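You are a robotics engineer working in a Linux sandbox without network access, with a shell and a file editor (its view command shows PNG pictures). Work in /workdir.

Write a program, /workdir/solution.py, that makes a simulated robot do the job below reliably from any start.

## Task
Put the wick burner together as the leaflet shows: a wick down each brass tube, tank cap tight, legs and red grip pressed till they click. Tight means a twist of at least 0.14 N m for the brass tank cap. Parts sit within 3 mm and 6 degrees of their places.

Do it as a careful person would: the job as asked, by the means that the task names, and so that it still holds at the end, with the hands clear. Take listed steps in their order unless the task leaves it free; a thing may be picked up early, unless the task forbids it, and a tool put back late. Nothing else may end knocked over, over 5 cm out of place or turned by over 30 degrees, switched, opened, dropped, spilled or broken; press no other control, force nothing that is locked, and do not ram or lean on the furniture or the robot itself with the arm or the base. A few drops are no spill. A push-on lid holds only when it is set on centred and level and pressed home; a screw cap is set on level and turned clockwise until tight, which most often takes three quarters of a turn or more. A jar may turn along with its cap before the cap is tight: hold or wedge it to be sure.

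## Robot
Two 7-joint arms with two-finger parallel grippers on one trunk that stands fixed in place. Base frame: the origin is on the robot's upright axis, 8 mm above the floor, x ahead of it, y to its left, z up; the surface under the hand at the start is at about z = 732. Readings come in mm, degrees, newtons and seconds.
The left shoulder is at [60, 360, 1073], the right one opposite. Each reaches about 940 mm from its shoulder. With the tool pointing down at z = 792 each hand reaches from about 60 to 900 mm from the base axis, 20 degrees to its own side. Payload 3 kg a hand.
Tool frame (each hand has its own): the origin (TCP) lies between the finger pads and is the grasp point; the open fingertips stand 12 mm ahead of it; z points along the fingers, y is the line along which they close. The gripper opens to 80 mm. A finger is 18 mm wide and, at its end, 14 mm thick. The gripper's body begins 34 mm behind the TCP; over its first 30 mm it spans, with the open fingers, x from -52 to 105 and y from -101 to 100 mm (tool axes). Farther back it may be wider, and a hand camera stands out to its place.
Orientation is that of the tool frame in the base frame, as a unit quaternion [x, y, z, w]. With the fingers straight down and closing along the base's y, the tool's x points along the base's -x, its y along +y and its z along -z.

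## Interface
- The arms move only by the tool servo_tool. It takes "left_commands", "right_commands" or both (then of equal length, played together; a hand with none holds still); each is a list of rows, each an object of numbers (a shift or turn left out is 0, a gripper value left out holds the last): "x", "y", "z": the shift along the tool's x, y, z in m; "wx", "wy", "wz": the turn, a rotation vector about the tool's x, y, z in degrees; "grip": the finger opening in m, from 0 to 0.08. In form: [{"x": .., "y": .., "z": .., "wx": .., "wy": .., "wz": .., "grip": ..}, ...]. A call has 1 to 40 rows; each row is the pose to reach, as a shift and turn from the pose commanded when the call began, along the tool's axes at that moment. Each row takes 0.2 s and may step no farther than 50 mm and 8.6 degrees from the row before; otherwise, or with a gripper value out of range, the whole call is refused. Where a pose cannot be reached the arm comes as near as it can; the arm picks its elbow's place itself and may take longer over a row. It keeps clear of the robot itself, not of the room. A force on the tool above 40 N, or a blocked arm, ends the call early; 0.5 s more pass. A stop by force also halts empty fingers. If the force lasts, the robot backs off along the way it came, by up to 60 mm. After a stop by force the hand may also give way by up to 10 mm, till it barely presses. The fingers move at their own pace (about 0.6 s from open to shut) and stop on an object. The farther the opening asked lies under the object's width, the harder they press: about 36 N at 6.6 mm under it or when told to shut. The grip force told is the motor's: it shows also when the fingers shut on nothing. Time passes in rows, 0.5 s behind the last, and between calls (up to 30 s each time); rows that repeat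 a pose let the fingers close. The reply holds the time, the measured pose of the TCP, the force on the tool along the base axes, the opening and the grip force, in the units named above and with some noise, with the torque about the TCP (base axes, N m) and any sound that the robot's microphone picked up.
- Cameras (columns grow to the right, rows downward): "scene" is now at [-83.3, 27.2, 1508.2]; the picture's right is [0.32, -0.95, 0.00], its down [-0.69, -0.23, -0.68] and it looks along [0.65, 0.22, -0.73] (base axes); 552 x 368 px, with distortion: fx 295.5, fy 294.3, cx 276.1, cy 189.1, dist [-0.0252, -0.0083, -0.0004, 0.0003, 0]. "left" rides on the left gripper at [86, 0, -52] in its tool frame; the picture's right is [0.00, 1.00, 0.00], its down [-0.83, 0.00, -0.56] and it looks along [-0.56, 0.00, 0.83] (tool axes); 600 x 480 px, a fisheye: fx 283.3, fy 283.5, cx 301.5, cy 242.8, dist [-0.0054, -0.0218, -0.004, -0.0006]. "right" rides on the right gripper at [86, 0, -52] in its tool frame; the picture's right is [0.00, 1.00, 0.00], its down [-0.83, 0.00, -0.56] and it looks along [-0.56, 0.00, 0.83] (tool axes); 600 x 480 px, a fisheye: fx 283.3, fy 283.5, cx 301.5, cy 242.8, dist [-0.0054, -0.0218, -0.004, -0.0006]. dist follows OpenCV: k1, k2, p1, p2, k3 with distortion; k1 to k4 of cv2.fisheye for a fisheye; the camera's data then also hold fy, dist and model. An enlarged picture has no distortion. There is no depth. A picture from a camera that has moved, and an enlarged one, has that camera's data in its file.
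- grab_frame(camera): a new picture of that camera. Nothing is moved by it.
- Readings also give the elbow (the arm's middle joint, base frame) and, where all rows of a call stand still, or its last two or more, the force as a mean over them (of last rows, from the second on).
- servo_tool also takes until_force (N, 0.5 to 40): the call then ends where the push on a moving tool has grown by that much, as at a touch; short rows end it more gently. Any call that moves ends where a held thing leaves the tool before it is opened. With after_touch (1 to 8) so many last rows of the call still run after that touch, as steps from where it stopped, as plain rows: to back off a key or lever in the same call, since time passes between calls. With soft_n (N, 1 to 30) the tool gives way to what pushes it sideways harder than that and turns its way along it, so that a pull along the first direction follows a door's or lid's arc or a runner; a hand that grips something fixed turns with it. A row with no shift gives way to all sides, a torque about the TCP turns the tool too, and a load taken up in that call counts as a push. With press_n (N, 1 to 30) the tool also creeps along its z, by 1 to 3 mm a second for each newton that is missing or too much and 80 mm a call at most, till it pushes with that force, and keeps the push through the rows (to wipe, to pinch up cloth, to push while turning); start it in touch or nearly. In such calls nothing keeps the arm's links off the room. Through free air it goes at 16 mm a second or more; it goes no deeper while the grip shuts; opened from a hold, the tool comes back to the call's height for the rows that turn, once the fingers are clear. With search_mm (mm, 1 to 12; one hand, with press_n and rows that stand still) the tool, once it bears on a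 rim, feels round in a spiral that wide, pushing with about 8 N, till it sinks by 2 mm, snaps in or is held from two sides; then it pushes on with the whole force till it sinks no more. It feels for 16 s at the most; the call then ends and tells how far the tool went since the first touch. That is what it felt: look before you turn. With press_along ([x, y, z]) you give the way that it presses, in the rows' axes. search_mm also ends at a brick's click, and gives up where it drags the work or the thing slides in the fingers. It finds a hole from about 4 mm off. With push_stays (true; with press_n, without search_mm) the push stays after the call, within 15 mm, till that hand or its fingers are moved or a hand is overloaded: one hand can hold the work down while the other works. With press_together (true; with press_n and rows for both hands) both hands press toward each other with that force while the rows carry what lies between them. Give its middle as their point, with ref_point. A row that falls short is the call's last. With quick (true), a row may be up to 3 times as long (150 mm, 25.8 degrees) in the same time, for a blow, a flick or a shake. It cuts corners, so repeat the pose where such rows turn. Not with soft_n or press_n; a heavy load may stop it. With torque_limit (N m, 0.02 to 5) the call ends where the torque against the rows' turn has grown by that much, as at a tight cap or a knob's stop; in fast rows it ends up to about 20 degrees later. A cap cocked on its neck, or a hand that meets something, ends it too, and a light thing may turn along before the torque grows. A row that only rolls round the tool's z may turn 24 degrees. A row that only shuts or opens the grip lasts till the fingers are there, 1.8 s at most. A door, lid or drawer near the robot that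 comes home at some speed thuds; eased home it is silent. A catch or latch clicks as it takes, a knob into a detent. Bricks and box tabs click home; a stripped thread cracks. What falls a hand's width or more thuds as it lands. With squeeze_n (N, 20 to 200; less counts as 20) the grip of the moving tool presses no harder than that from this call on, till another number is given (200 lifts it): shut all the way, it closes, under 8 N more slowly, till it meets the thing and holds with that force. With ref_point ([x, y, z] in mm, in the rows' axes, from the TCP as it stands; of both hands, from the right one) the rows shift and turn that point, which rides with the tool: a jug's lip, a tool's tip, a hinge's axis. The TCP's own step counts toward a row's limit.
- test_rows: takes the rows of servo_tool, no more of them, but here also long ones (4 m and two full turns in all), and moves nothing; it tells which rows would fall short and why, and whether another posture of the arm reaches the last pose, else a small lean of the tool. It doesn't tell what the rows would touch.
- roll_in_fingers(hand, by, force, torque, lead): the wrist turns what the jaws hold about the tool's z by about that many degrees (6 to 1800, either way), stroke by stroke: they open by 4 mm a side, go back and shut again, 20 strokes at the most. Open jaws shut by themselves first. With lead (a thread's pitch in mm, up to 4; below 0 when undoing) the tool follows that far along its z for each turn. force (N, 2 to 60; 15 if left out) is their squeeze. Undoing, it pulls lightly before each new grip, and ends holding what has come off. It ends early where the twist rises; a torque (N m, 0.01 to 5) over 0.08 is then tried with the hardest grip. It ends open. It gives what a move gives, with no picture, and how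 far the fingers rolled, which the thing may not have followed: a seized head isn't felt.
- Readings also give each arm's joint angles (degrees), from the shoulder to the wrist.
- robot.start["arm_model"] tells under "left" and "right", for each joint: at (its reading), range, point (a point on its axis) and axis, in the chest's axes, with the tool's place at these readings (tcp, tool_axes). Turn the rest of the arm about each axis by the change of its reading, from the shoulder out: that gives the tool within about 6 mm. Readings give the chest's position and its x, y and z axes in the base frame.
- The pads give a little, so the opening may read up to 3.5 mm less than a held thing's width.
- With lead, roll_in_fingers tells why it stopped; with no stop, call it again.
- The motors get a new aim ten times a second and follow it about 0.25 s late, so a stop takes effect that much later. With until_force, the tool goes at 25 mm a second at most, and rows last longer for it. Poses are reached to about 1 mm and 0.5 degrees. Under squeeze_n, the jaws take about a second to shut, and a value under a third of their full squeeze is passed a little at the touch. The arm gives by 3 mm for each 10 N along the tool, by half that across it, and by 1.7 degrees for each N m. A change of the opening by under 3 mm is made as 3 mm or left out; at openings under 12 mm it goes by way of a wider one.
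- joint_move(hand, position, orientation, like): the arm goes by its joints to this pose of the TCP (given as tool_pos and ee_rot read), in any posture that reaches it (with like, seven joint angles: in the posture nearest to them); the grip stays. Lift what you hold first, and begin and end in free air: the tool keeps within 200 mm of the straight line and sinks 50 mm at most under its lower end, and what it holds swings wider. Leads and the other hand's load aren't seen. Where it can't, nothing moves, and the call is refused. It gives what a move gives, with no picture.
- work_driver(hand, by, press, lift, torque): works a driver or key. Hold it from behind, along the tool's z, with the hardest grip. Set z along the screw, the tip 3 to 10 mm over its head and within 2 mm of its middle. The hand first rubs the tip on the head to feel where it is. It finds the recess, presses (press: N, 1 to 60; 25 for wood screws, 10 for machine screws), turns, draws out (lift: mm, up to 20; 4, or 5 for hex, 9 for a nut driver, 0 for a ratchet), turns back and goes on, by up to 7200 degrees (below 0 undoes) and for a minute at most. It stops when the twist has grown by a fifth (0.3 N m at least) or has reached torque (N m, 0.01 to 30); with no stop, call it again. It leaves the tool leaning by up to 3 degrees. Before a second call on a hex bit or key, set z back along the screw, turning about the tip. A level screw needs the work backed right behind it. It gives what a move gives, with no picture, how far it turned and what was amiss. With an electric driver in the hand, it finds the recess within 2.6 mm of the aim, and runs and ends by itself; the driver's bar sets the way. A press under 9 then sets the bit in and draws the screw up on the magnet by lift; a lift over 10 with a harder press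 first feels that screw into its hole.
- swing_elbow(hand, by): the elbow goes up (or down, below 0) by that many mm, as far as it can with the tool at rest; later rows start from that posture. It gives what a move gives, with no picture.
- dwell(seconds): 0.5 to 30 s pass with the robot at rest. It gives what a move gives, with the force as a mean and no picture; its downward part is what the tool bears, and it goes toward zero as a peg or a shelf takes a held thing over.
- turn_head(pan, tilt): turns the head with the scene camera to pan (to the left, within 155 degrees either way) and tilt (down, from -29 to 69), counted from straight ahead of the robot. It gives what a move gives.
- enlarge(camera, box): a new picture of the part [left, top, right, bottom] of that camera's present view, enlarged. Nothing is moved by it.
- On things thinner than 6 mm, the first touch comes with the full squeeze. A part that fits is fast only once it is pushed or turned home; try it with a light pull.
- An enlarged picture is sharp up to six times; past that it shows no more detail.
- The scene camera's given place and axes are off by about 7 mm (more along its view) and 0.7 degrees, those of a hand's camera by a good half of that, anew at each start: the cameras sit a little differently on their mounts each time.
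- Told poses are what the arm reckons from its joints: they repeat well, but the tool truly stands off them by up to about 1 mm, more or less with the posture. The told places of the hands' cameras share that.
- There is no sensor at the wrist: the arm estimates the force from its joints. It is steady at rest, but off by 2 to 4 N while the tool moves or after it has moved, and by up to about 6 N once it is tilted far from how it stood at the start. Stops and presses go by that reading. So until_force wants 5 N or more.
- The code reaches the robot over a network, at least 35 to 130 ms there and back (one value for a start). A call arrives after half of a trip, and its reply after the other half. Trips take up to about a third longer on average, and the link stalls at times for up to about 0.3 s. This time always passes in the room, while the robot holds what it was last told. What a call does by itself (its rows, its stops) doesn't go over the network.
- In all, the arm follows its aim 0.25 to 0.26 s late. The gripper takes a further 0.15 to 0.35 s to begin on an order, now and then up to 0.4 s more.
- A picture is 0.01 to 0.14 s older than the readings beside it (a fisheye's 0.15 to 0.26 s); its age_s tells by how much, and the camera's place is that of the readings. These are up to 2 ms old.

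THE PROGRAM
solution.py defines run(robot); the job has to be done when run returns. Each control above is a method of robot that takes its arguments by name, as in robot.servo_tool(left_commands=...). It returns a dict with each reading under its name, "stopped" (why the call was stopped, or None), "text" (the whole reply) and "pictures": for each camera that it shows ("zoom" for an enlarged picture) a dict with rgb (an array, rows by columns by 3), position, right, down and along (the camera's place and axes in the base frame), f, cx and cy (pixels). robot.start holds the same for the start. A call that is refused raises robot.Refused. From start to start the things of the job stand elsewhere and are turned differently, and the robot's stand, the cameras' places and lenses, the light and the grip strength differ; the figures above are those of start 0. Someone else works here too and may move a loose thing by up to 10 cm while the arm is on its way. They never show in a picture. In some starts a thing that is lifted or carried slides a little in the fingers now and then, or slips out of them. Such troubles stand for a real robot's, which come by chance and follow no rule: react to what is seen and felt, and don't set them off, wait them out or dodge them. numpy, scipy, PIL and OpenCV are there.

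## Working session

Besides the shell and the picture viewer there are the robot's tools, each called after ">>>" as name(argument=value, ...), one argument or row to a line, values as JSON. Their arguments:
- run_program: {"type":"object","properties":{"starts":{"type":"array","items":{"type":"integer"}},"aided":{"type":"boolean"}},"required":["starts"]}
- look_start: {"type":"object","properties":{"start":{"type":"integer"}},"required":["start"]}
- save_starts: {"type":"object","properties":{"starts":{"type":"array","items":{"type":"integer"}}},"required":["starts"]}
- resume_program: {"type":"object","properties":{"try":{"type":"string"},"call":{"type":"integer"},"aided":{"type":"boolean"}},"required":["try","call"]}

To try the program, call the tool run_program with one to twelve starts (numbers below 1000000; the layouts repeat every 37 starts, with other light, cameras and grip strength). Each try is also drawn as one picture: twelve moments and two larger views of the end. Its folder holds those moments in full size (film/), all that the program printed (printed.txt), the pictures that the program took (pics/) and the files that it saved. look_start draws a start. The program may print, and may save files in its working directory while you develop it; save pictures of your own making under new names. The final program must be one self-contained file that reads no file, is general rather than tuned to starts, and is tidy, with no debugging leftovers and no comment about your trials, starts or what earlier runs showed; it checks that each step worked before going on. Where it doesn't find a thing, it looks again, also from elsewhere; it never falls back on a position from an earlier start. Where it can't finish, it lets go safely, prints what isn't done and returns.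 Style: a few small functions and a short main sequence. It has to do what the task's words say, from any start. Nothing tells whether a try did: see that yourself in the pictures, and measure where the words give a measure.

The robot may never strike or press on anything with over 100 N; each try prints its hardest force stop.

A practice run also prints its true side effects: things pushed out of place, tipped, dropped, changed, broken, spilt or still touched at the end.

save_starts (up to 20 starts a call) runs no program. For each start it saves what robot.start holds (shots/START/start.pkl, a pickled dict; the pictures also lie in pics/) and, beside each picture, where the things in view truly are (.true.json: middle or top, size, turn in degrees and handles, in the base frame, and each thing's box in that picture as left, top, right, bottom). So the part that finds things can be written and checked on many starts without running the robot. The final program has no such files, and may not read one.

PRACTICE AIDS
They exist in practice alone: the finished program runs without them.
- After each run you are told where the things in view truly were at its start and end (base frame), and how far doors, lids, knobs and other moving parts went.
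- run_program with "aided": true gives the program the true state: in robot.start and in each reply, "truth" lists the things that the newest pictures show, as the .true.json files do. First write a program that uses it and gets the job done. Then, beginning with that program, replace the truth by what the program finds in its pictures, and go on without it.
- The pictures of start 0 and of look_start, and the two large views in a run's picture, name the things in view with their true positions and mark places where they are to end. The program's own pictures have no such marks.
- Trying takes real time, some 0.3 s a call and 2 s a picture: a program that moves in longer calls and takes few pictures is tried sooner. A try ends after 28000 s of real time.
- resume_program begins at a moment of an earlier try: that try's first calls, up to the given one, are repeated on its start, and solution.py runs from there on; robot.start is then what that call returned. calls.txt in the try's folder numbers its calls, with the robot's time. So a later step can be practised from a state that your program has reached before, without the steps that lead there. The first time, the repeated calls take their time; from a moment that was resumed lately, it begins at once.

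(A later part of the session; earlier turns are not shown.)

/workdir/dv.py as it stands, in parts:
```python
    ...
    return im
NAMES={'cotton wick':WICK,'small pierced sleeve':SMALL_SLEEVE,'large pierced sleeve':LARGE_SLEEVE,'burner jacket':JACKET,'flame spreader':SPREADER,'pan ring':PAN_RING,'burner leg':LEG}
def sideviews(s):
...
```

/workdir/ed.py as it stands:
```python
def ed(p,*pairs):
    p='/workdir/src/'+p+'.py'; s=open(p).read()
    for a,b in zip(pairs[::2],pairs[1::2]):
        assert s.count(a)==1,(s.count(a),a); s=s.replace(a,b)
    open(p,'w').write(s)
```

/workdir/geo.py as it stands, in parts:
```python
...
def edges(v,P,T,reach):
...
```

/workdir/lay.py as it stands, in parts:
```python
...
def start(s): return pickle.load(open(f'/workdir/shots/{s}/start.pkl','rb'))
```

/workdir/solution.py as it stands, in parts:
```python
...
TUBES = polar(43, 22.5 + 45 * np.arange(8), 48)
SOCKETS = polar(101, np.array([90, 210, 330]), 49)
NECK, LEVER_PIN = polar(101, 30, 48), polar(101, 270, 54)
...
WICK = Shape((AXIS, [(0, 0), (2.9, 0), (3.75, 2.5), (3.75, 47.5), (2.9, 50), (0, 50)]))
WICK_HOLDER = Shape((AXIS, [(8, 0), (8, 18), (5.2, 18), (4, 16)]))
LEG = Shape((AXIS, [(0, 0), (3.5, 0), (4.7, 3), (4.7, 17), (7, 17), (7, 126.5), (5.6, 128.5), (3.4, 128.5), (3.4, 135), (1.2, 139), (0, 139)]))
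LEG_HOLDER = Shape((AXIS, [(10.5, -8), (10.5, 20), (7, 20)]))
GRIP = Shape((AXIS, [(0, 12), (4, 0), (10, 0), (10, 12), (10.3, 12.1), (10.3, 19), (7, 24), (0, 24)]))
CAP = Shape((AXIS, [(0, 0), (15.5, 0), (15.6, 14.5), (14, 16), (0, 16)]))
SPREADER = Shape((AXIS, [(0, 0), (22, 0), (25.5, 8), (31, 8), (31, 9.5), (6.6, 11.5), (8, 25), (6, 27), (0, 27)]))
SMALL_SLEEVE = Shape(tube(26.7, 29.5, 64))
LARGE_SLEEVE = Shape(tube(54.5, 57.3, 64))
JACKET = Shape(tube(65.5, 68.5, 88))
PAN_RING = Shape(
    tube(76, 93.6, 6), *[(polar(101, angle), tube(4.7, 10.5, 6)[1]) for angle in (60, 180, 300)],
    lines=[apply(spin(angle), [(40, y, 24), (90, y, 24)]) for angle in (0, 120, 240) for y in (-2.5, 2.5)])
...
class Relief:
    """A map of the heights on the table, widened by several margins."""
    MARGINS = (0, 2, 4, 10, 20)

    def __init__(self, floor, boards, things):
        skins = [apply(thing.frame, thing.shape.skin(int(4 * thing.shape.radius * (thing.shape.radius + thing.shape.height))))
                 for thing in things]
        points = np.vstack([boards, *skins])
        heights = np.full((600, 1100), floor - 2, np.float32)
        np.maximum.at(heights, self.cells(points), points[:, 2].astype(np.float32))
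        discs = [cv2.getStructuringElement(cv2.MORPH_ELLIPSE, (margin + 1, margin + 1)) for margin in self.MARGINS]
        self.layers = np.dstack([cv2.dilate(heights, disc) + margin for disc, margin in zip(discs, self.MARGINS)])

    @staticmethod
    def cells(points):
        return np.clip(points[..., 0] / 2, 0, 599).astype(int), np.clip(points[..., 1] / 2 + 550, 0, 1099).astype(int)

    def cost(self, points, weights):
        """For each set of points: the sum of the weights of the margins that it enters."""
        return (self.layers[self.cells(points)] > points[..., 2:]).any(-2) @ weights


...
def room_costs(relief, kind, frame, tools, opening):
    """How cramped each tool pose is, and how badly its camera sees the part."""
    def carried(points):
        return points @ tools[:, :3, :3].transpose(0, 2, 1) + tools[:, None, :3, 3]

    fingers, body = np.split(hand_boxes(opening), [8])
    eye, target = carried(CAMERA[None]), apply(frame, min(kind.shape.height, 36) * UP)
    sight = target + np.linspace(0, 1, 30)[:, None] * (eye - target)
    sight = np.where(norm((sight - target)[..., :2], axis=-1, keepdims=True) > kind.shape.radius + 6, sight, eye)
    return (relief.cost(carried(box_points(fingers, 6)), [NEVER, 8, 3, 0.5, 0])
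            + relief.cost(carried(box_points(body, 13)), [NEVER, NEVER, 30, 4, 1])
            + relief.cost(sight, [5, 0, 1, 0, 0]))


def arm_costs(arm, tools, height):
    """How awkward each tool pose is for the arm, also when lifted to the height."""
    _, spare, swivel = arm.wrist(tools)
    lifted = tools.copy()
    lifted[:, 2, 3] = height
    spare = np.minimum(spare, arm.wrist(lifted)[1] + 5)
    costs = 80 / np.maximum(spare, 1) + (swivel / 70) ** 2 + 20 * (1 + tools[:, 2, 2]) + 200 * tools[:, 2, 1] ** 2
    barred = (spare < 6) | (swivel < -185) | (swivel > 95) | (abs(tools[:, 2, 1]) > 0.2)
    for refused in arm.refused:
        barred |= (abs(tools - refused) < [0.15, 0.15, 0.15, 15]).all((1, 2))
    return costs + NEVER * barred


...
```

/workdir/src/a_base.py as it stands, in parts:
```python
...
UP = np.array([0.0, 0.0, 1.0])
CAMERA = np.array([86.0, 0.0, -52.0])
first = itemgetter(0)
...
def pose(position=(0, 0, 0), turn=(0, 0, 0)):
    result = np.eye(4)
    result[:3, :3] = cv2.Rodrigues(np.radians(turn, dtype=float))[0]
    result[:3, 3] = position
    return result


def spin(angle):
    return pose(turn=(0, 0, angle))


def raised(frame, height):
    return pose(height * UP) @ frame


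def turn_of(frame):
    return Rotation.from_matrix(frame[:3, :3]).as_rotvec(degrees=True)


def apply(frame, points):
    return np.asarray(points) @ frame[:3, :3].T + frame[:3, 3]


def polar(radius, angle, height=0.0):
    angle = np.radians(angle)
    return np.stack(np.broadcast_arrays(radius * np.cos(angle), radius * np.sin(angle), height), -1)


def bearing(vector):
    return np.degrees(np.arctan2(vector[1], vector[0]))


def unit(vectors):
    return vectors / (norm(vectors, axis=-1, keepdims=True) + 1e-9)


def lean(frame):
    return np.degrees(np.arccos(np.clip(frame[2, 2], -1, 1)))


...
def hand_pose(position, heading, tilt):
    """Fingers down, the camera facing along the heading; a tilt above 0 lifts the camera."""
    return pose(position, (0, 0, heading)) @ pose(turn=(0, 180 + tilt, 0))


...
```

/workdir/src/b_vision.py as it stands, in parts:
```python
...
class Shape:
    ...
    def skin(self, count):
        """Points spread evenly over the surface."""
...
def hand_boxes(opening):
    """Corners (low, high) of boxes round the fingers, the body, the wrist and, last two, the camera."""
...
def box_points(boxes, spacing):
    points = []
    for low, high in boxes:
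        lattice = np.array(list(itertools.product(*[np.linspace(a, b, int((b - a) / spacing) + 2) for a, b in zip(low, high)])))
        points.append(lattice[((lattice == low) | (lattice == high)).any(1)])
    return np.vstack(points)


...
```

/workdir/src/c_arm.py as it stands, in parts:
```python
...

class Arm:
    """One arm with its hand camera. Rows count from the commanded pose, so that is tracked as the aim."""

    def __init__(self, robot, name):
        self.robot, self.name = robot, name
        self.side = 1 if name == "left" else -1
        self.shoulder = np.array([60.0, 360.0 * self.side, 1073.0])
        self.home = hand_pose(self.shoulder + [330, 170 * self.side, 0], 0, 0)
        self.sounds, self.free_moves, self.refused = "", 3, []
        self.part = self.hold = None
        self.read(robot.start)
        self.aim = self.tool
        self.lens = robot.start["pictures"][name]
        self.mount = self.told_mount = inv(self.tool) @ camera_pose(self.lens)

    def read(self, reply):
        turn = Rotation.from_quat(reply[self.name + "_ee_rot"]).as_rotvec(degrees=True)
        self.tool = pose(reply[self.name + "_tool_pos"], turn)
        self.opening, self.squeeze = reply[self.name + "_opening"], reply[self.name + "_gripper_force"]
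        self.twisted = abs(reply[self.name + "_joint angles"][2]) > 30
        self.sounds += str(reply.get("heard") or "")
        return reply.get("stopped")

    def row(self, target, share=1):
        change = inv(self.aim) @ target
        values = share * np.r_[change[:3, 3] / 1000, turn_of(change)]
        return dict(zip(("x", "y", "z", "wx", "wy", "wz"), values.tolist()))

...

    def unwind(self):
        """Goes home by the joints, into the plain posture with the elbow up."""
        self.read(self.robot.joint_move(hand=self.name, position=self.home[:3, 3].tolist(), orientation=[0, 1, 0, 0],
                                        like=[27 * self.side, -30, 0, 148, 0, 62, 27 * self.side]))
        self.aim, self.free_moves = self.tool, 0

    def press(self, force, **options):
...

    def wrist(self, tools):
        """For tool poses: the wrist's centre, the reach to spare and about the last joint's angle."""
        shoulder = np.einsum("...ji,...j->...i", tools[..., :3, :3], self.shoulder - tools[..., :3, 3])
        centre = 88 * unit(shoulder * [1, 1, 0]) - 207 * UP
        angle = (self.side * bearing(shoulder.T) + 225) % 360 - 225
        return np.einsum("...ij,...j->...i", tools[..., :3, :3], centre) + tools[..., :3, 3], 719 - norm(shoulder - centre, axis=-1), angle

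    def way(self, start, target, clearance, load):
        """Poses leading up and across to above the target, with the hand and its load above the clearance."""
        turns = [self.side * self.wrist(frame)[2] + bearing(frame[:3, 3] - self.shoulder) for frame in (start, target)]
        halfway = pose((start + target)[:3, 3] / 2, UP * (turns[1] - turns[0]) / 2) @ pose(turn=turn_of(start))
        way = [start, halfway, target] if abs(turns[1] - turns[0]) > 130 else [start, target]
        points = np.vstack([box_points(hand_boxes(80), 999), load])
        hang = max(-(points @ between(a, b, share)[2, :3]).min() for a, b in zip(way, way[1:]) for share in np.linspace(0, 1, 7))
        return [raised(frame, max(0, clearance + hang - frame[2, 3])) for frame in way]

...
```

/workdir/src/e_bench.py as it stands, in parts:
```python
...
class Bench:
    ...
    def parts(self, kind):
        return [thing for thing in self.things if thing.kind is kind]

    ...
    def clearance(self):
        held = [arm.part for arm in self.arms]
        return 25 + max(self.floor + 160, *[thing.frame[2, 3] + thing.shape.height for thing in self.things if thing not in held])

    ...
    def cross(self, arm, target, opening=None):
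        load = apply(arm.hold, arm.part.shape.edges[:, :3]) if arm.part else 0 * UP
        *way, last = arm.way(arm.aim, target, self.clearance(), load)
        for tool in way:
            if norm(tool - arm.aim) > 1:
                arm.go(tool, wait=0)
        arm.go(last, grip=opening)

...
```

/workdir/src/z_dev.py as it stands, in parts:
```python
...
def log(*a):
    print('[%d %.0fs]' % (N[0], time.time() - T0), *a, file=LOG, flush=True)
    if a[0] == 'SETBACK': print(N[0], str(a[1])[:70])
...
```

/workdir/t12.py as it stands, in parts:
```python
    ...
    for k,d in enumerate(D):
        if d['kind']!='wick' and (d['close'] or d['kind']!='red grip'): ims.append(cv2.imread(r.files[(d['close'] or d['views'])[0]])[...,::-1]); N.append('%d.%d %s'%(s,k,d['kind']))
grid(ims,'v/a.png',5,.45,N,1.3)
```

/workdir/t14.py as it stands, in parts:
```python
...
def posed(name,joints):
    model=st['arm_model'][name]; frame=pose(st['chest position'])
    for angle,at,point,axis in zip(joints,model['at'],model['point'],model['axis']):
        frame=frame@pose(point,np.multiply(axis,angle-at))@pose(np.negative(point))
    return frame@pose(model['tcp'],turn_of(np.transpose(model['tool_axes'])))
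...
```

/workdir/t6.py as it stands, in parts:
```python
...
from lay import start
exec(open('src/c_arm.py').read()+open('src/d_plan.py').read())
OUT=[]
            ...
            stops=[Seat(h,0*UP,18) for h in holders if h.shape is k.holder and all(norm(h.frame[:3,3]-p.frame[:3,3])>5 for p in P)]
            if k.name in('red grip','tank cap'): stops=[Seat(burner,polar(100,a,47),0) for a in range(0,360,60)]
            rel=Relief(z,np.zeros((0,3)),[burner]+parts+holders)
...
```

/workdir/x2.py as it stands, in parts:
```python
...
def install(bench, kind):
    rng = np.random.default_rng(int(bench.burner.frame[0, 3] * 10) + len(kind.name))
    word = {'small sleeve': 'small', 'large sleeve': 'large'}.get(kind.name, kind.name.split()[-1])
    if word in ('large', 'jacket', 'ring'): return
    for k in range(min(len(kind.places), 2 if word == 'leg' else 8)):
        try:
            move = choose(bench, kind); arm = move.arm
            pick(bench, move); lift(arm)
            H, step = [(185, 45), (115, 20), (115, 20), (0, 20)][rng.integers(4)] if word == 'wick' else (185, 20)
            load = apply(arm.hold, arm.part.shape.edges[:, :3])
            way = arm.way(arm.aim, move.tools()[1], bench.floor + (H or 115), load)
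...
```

```bash
cd /workdir && cat > e2.py <<'EOF'
from ed import ed
ed('c_arm',
'''        self.shoulder = np.array([60.0, 360.0 * self.side, 1073.0])
        self.home = hand_pose(self.shoulder + [330, 170 * self.side, 0], 0, 0)
        self.sounds, self.free_moves, self.refused = "", 3, []
        self.part = self.hold = None
''','''        self.chest, self.model = pose(robot.start["chest position"]), robot.start["arm_model"][name]
        self.shoulder = apply(self.chest, self.model["point"][0])
        self.plain = np.array([27 * self.side, -30, 0, 148, 0, 62, 27 * self.side])
        self.home = self.posed(self.plain)
        self.sounds, self.free_moves, self.refused = "", 3, []
        self.part = self.hold = self.width = None
''',
'''        self.twisted = abs(reply[self.name + "_joint angles"][2]) > 30
''','''        self.joints = np.array(reply[self.name + "_joint angles"])
        self.twisted = abs(self.joints[2]) > 30 or abs(self.joints[4]) > 140
''',
'''    def row(self''','''    def posed(self, joints):
        """The tool's pose at these joint angles."""
        frame = self.chest
        for angle, point, axis in zip(joints - self.model["at"], np.array(self.model["point"]), np.array(self.model["axis"])):
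            frame = frame @ pose(point, angle * axis) @ pose(-point)
        return frame @ pose(self.model["tcp"], turn_of(np.transpose(self.model["tool_axes"])))

    def row(self''',
'''    def unwind(self):
        """Goes home by the joints, into the plain posture with the elbow up."""
        self.read(self.robot.joint_move(hand=self.name, position=self.home[:3, 3].tolist(), orientation=[0, 1, 0, 0],
                                        like=[27 * self.side, -30, 0, 148, 0, 62, 27 * self.side]))
        self.aim, self.free_moves = self.tool, 0
''','''    def take_posture(self, joints, halvings=2):
        """Goes to these joint angles, in shorter stages if there is no way in one."""
        tool = self.posed(joints)
        tool[2, 3] = max(tool[2, 3], self.home[2, 3])
        try:
            self.read(self.robot.joint_move(hand=self.name, position=tool[:3, 3].tolist(), like=joints.tolist(),
                                            orientation=Rotation.from_matrix(tool[:3, :3]).as_quat().tolist()))
            self.aim, self.free_moves = self.tool, 0
        except self.robot.Refused:
            for stage in ((self.joints + joints) / 2, joints) if halvings else ():
                self.take_posture(stage, halvings - 1)
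''')
s=open('src/c_arm.py').read()
a=s.index('    def wrist('); b=s.index('        points = np.vstack([box_points(hand_boxes(80), 999), load])')
s=s[:a]+'''    def strain(self, tools):
        """For tool poses, with the elbow up: the reach to spare, the last joint's angle, and how far the wrist is from flipping."""
        axes, fingers = tools[..., :3, :3], tools[..., :3, 2]
        flange = tools[..., :3, 3] - 207 * fingers - self.shoulder
        forearm = unit(flange * [1, 1, 0]) - UP / 2
        for _ in range(2):
            wrist = flange - 88 * unit(np.cross(fingers, np.cross(forearm, fingers)))
            reach, heading = norm(wrist, axis=-1), bearing(wrist.T)
            slope = np.arccos(np.clip((FOREARM ** 2 + reach ** 2 - UPPER_ARM ** 2) / (2 * FOREARM * reach), -1, 1))
            slope += FOREARM_CRANK - np.arcsin(wrist[..., 2] / reach)
            forearm = polar(1, heading, -np.tan(np.minimum(slope, 1.1)))
        swivel = (self.side * bearing(-np.einsum("...ji,...j->i...", axes, forearm)) + 225) % 360 - 225
        under, aside = polar(-np.sin(slope), heading, -np.cos(slope)), polar(0.8, heading + 90)
        return UPPER_ARM + FOREARM - reach, swivel, (fingers * under).sum(-1) + abs((fingers * aside).sum(-1))

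    def way(self, start, target, clearance, load):
        """Poses leading up and across to above the target, with the hand and its load above the clearance."""
        headings = [self.side * self.strain(frame)[1] + bearing(frame[:3, 3] - self.shoulder) for frame in (start, target)]
        way = [start, target]
        if abs(headings[1] - headings[0]) > 130 or min(map(lean, way)) < 142 and norm(turn_of(inv(start) @ target)) > 20:
            way.insert(1, hand_pose((start + target)[:3, 3] / 2, np.mean(headings), 0))
'''+s[b:]
s=s.replace('''class Arm:''','''UPPER_ARM, FOREARM, FOREARM_CRANK = 326.5, 392.5, np.radians(12)


class Arm:''')
open('src/c_arm.py','w').write(s)
EOF
python3 e2.py; cat > src/d_plan.py <<'EOF'
# ------------------------------------------------------------------- parts

ANY, RED, BRASS = ((0, 0, 0), (9, 9, 9)), ((1.8, 0.6, 0), (9, 1.3, 2)), ((1, 0, 0), (1.7, 0.63, 2))
BLUE, SOOTY = ((0, 1.12, 0), (0.85, 3, 2)), ((0.95, 0.8, 0), (1.24, 1.1, 0.55))
GREY, PALE = ((0.92, 0.88, 0), (1.12, 1.12, 0.62)), ((0.92, 0.7, 0.25), (1.25, 1.1, 2))
BROWN, BLUISH = ((1.18, 0.6, 0.15), (1.55, 0.87, 0.65)), ((0, 1.05, 0), (0.93, 3, 2))
BOARD, TANK_TOP, HEAD_TOP, GAP = 10, 47, 82, 9
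BITES = np.array([(0, 0, 8), (4.5, 0, 8.6), (-4.5, 0, 8.6)])
Grasp = namedtuple("Grasp", "tool width weakness")


def across(width, *heights, radius=0):
    """Holds for fingers that close across a part's axis, or on what stands at that radius from it."""
    return [Grasp(pose((0, -radius, height), UP * heading), width, 0) for height in heights for heading in (0, 180)[:1 + bool(radius)]]


def lengthwise(shape):
    return [Grasp(pose(shape.middle, (roll, 0, 0)), shape.height, 0) for roll in (90, -90)]


@dataclass(eq=False)
class Kind:
    name: str
    shape: Shape
    colour: tuple
    places: list      # of its foot, in the tank's axes
    entry: float      # how far above its place it begins to engage
    holds: list
    spare_holds: list
    drop: float = 0   # how far above its place it is let go
    fastening: str = ""
    holder: Shape = None
    reversible: bool = False

    def grasps(self, thorough):
        """Tool poses in the part's axes: the usual ones, or all."""
        holds, tilts = (self.holds + self.spare_holds, range(-180, 180, 10)) if thorough else (self.holds, range(-50, 91, 10))
        return [Grasp(hold.tool @ hand_pose(0 * UP, 0, tilt) @ pose(-bite), hold.width, 6 * (rank >= len(self.holds)) + abs(bite[0]))
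                for rank, hold in enumerate(holds) for tilt in tilts for bite in BITES[:1 + 2 * thorough]]

    def symmetries(self, frame):
        """The turns that leave a part at this frame looking the same."""
        flip = pose(self.shape.height * UP, (180, 0, 0))
        ends = [np.eye(4), flip] if self.reversible and lean(frame) > 45 else [np.eye(4)]
        return np.array([end @ spin(turn) for end in ends for turn in range(0, 360, 10 if self.shape.round else 120)])


LEAFLET = [
    Kind("wick", WICK, PALE, TUBES, 32, across(7, 36), across(7, 45) + lengthwise(WICK), drop=13, holder=WICK_HOLDER, reversible=True),
    Kind("red grip", GRIP, RED, [LEVER_PIN], 12, across(20, 14), across(20, 7, 18) + lengthwise(GRIP), fastening="click"),
    Kind("tank cap", CAP, BRASS, [NECK], 12, across(31, 11), across(31, 14, 5), drop=6, fastening="thread"),
    Kind("small sleeve", SMALL_SLEEVE, SOOTY, [80 * UP], 6, across(59, 48), across(3, 54, radius=28), reversible=True),
    Kind("flame spreader", SPREADER, GREY, [137 * UP], 6, across(15, 19), across(15, 24) + across(62, 9)),
    Kind("large sleeve", LARGE_SLEEVE, SOOTY, [80 * UP], 5, across(3, 53, radius=55.9), across(3, 57, radius=55.9), reversible=True),
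    Kind("jacket", JACKET, BLUE, [80 * UP], 5, across(3, 76, radius=67), across(3, 80, radius=67)),
    Kind("leg", LEG, PALE, SOCKETS, 19, across(14, 110), across(14, 122, 70), fastening="click", holder=LEG_HOLDER),
    Kind("pan ring", PAN_RING, GREY, [176.4 * UP], 11, across(50, 14, radius=65), [])]


@dataclass(eq=False)
class Thing:
    shape: Shape
    frame: np.ndarray
    kind: Kind = None
    sure: bool = True
    fast: bool = False

    @property
    def middle(self):
        return apply(self.frame, self.shape.middle)


@dataclass(eq=False)
class Seat:
    """A place for a part: on the burner, in a holder or, with no entry, on a bare surface."""
    base: Thing
    offset: np.ndarray
    entry: float = 0
    drop: float = 0

    @property
    def frame(self):
        return self.base.frame @ self.offset


def resting(shape, tilt, direction, floor):
    frame = spin(direction) @ pose(turn=(0, tilt, 0)) @ pose(-shape.middle)
    return raised(frame, floor - apply(frame, shape.edges[:, :3])[:, 2].min())


# ---------------------------------------------------------------- planning

NEVER = 1000


class Relief:
    """A map of the heights on the table, widened by several margins."""
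    MARGINS = (0, 2, 4, 10, 20)

    def __init__(self, floor, boards, things):
        skins = [apply(thing.frame, thing.shape.skin(int(8 * thing.shape.radius * (thing.shape.radius + thing.shape.height))))
                 for thing in things]
        points = np.vstack([boards, *skins])
        self.boards, self.heights = boards, np.full((600, 1100), floor - 0.5, np.float32)
        np.maximum.at(self.heights, self.cells(points), points[:, 2].astype(np.float32) - 0.5)
        discs = [cv2.getStructuringElement(cv2.MORPH_ELLIPSE, (margin + 1, margin + 1)) for margin in self.MARGINS]
        self.layers = np.dstack([cv2.dilate(self.heights, disc) + margin for disc, margin in zip(discs, self.MARGINS)])

    @staticmethod
    def cells(points):
        return np.clip(points[..., 0] / 2, 0, 599).astype(int), np.clip(points[..., 1] / 2 + 550, 0, 1099).astype(int)

    def cost(self, points, weights):
        """For each set of points: the sum of the weights of the margins that it enters."""
        return (self.layers[self.cells(points)] > points[..., 2:]).any(-2) @ weights

    def clearings(self, radius):
        """The most open points on the boards that have a bare surface of this radius round them."""
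        uneven = cv2.morphologyEx(self.heights, cv2.MORPH_GRADIENT, cv2.getStructuringElement(cv2.MORPH_ELLIPSE, (int(radius),) * 2))
        points = self.boards[uneven[self.cells(self.boards)] < 2]
        crowding = cv2.GaussianBlur(uneven, (0, 0), 15)
        for _ in range(4):
            if len(points):
                point = points[crowding[self.cells(points)].argmin()]
                points = points[norm(points - point, axis=1) > 70]
                yield np.r_[point[:2], self.heights[self.cells(point)] + 0.5]


def room_costs(relief, kind, frame, tools, opening):
    """How cramped each tool pose is, and how badly its camera sees the part."""
    def carried(points, among):
        return points @ tools[among, :3, :3].transpose(0, 2, 1) + tools[among, None, :3, 3]

    eye, target = carried(CAMERA[None], slice(None)), apply(frame, min(kind.shape.height, 36) * UP)
    sight = target + np.linspace(0, 1, 30)[:, None] * (eye - target)
    sight = np.where(norm((sight - target)[..., :2], axis=-1, keepdims=True) > kind.shape.radius + 6, sight, eye)
    costs = relief.cost(sight, [5.0, 0, 1, 0, 0])
    fingers, body = np.split(hand_boxes(opening), [10])
    for boxes, spacing, weights in ((body, 99, [0, NEVER, 0, 0, 0]), (fingers, 6, [NEVER, 8, 3, 0.5, 0]), (body, 13, [0, NEVER, 30, 4, 1])):
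        for batch in np.array_split(np.flatnonzero(costs < NEVER), len(tools) // 500 + 1):
            costs[batch] += relief.cost(carried(box_points(boxes, spacing), batch), weights)
    return costs


def arm_costs(arm, tools, height):
    """How awkward each tool pose is for the arm, also when lifted to the height."""
    lifted = tools.copy()
    lifted[:, 2, 3] = height
    (spare, swivel, ease), (lifted_spare, _, lifted_ease) = arm.strain(tools), arm.strain(lifted)
    spare, ease = np.minimum(spare, lifted_spare + 5), np.minimum(ease, lifted_ease)
    costs = 80 / np.maximum(spare, 1) + (swivel / 70) ** 2 + 60 * np.maximum(0, 0.25 - ease)
    costs += 20 * (1 + tools[:, 2, 2]) + 200 * tools[:, 2, 1] ** 2
    barred = (spare < 6) | (swivel < -185) | (swivel > 95) | (ease < -0.25)
    for refused in arm.refused:
        barred |= (abs(tools - refused) < [0.15, 0.15, 0.15, 15]).all((1, 2))
    return costs + NEVER * barred


def grasp_costs(relief, arms, kind, grasps, frame, height):
    """For each arm and grasp on a part at the frame: the least cost, and the part's turn that gives it."""
    turns = kind.symmetries(frame)
    tools = frame @ turns @ np.array([grasp.tool for grasp in grasps])[:, None]
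    widths = np.array([[grasp.width] for grasp in grasps])
    table = np.full((len(arms), *tools.shape[:2]), float(NEVER))
    upright = (abs(tools[..., 2, 1]) < 0.2) & (tools[..., 2, 2] < 0.01) & (tools[..., 2, 0] > -0.9)
    table[:, upright] = [arm_costs(arm, tools[upright], height) for arm in arms]
    for width in np.unique(widths):
        usable = (table.min(0) < NEVER) & (widths == width)
        table[:, usable] += room_costs(relief, kind, frame, tools[usable], width + GAP)
    return table.min(2) + [grasp.weakness / 2 for grasp in grasps], turns[table.argmin(2)]


@dataclass
class Move:
    """One arm takes a part, turned by the first of its symmetries, to a seat, turned by the second."""
    arm: Arm
    part: Thing
    seat: Seat
    grasp: Grasp
    turns: list

    def tools(self):
        return [spot.frame @ turn @ self.grasp.tool for spot, turn in zip((self.part, self.seat), self.turns)]


def moves(relief, arms, grasps, parts, stops, seats, height, limit):
    """The first move of the easiest way to a seat, by way of stops if need be; planned anew while the arm declines it.

    With several parts to choose from, the hardest seat is filled first.
    """
    kind, spots = parts[0].kind, parts + stops + seats
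    costs, turns, stale = {}, {}, spots
    for _ in range(30):
        for spot in stale:
            frame = spot.frame if spot in parts else raised(spot.frame, spot.drop)
            costs[spot], turns[spot] = grasp_costs(relief, arms, kind, grasps, frame, height)
        hops = np.array([[(costs[start] + costs[end]).min() + 10 for end in spots] for start in spots])
        hops[:, :len(parts)] = hops[-len(seats):] = np.inf
        totals, following = dijkstra(hops.T, indices=[spots.index(seat) for seat in seats], return_predecessors=True)
        totals = totals[:, :len(parts)]
        goal = (totals.sum(1) * (totals.min(1) < NEVER)).argmax() if len(parts) > 1 else totals.argmin()
        if totals[goal].min() > limit:
            return
        stale = parts[totals[goal].argmin()], spots[following[goal, totals[goal].argmin()]]
        arm, grasp = np.unravel_index(sum(costs[spot] for spot in stale).argmin(), (len(arms), len(grasps)))
        log('plan', kind.name, 'cost %.0f' % totals[goal].min(), 'hop %.0f+%.0f' % tuple(costs[spot][arm, grasp] for spot in stale), arms[arm].name, 'w%.0f weak%.0f' % grasps[grasp][1:], 'tilts', [int(round(np.degrees(np.arcsin((spot.frame @ turns[spot][arm, grasp] @ grasps[grasp].tool)[2, 0].clip(-1, 1))))) for spot in stale], 'stop %s lean %.0f' % (stale[1].offset[:3, 3].round(), lean(stale[1].frame)) if stale[1] in stops else '')
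        yield Move(arms[arm], *stale, grasps[grasp], [turns[spot][arm, grasp] for spot in stale])


EOF
python3 - <<'EOF'
from ed import ed
ed('a_base','from contextlib','from collections import namedtuple\nfrom contextlib','from scipy.spatial','from scipy.sparse.csgraph import dijkstra\nfrom scipy.spatial')
EOF
```

```text
(no output)
```

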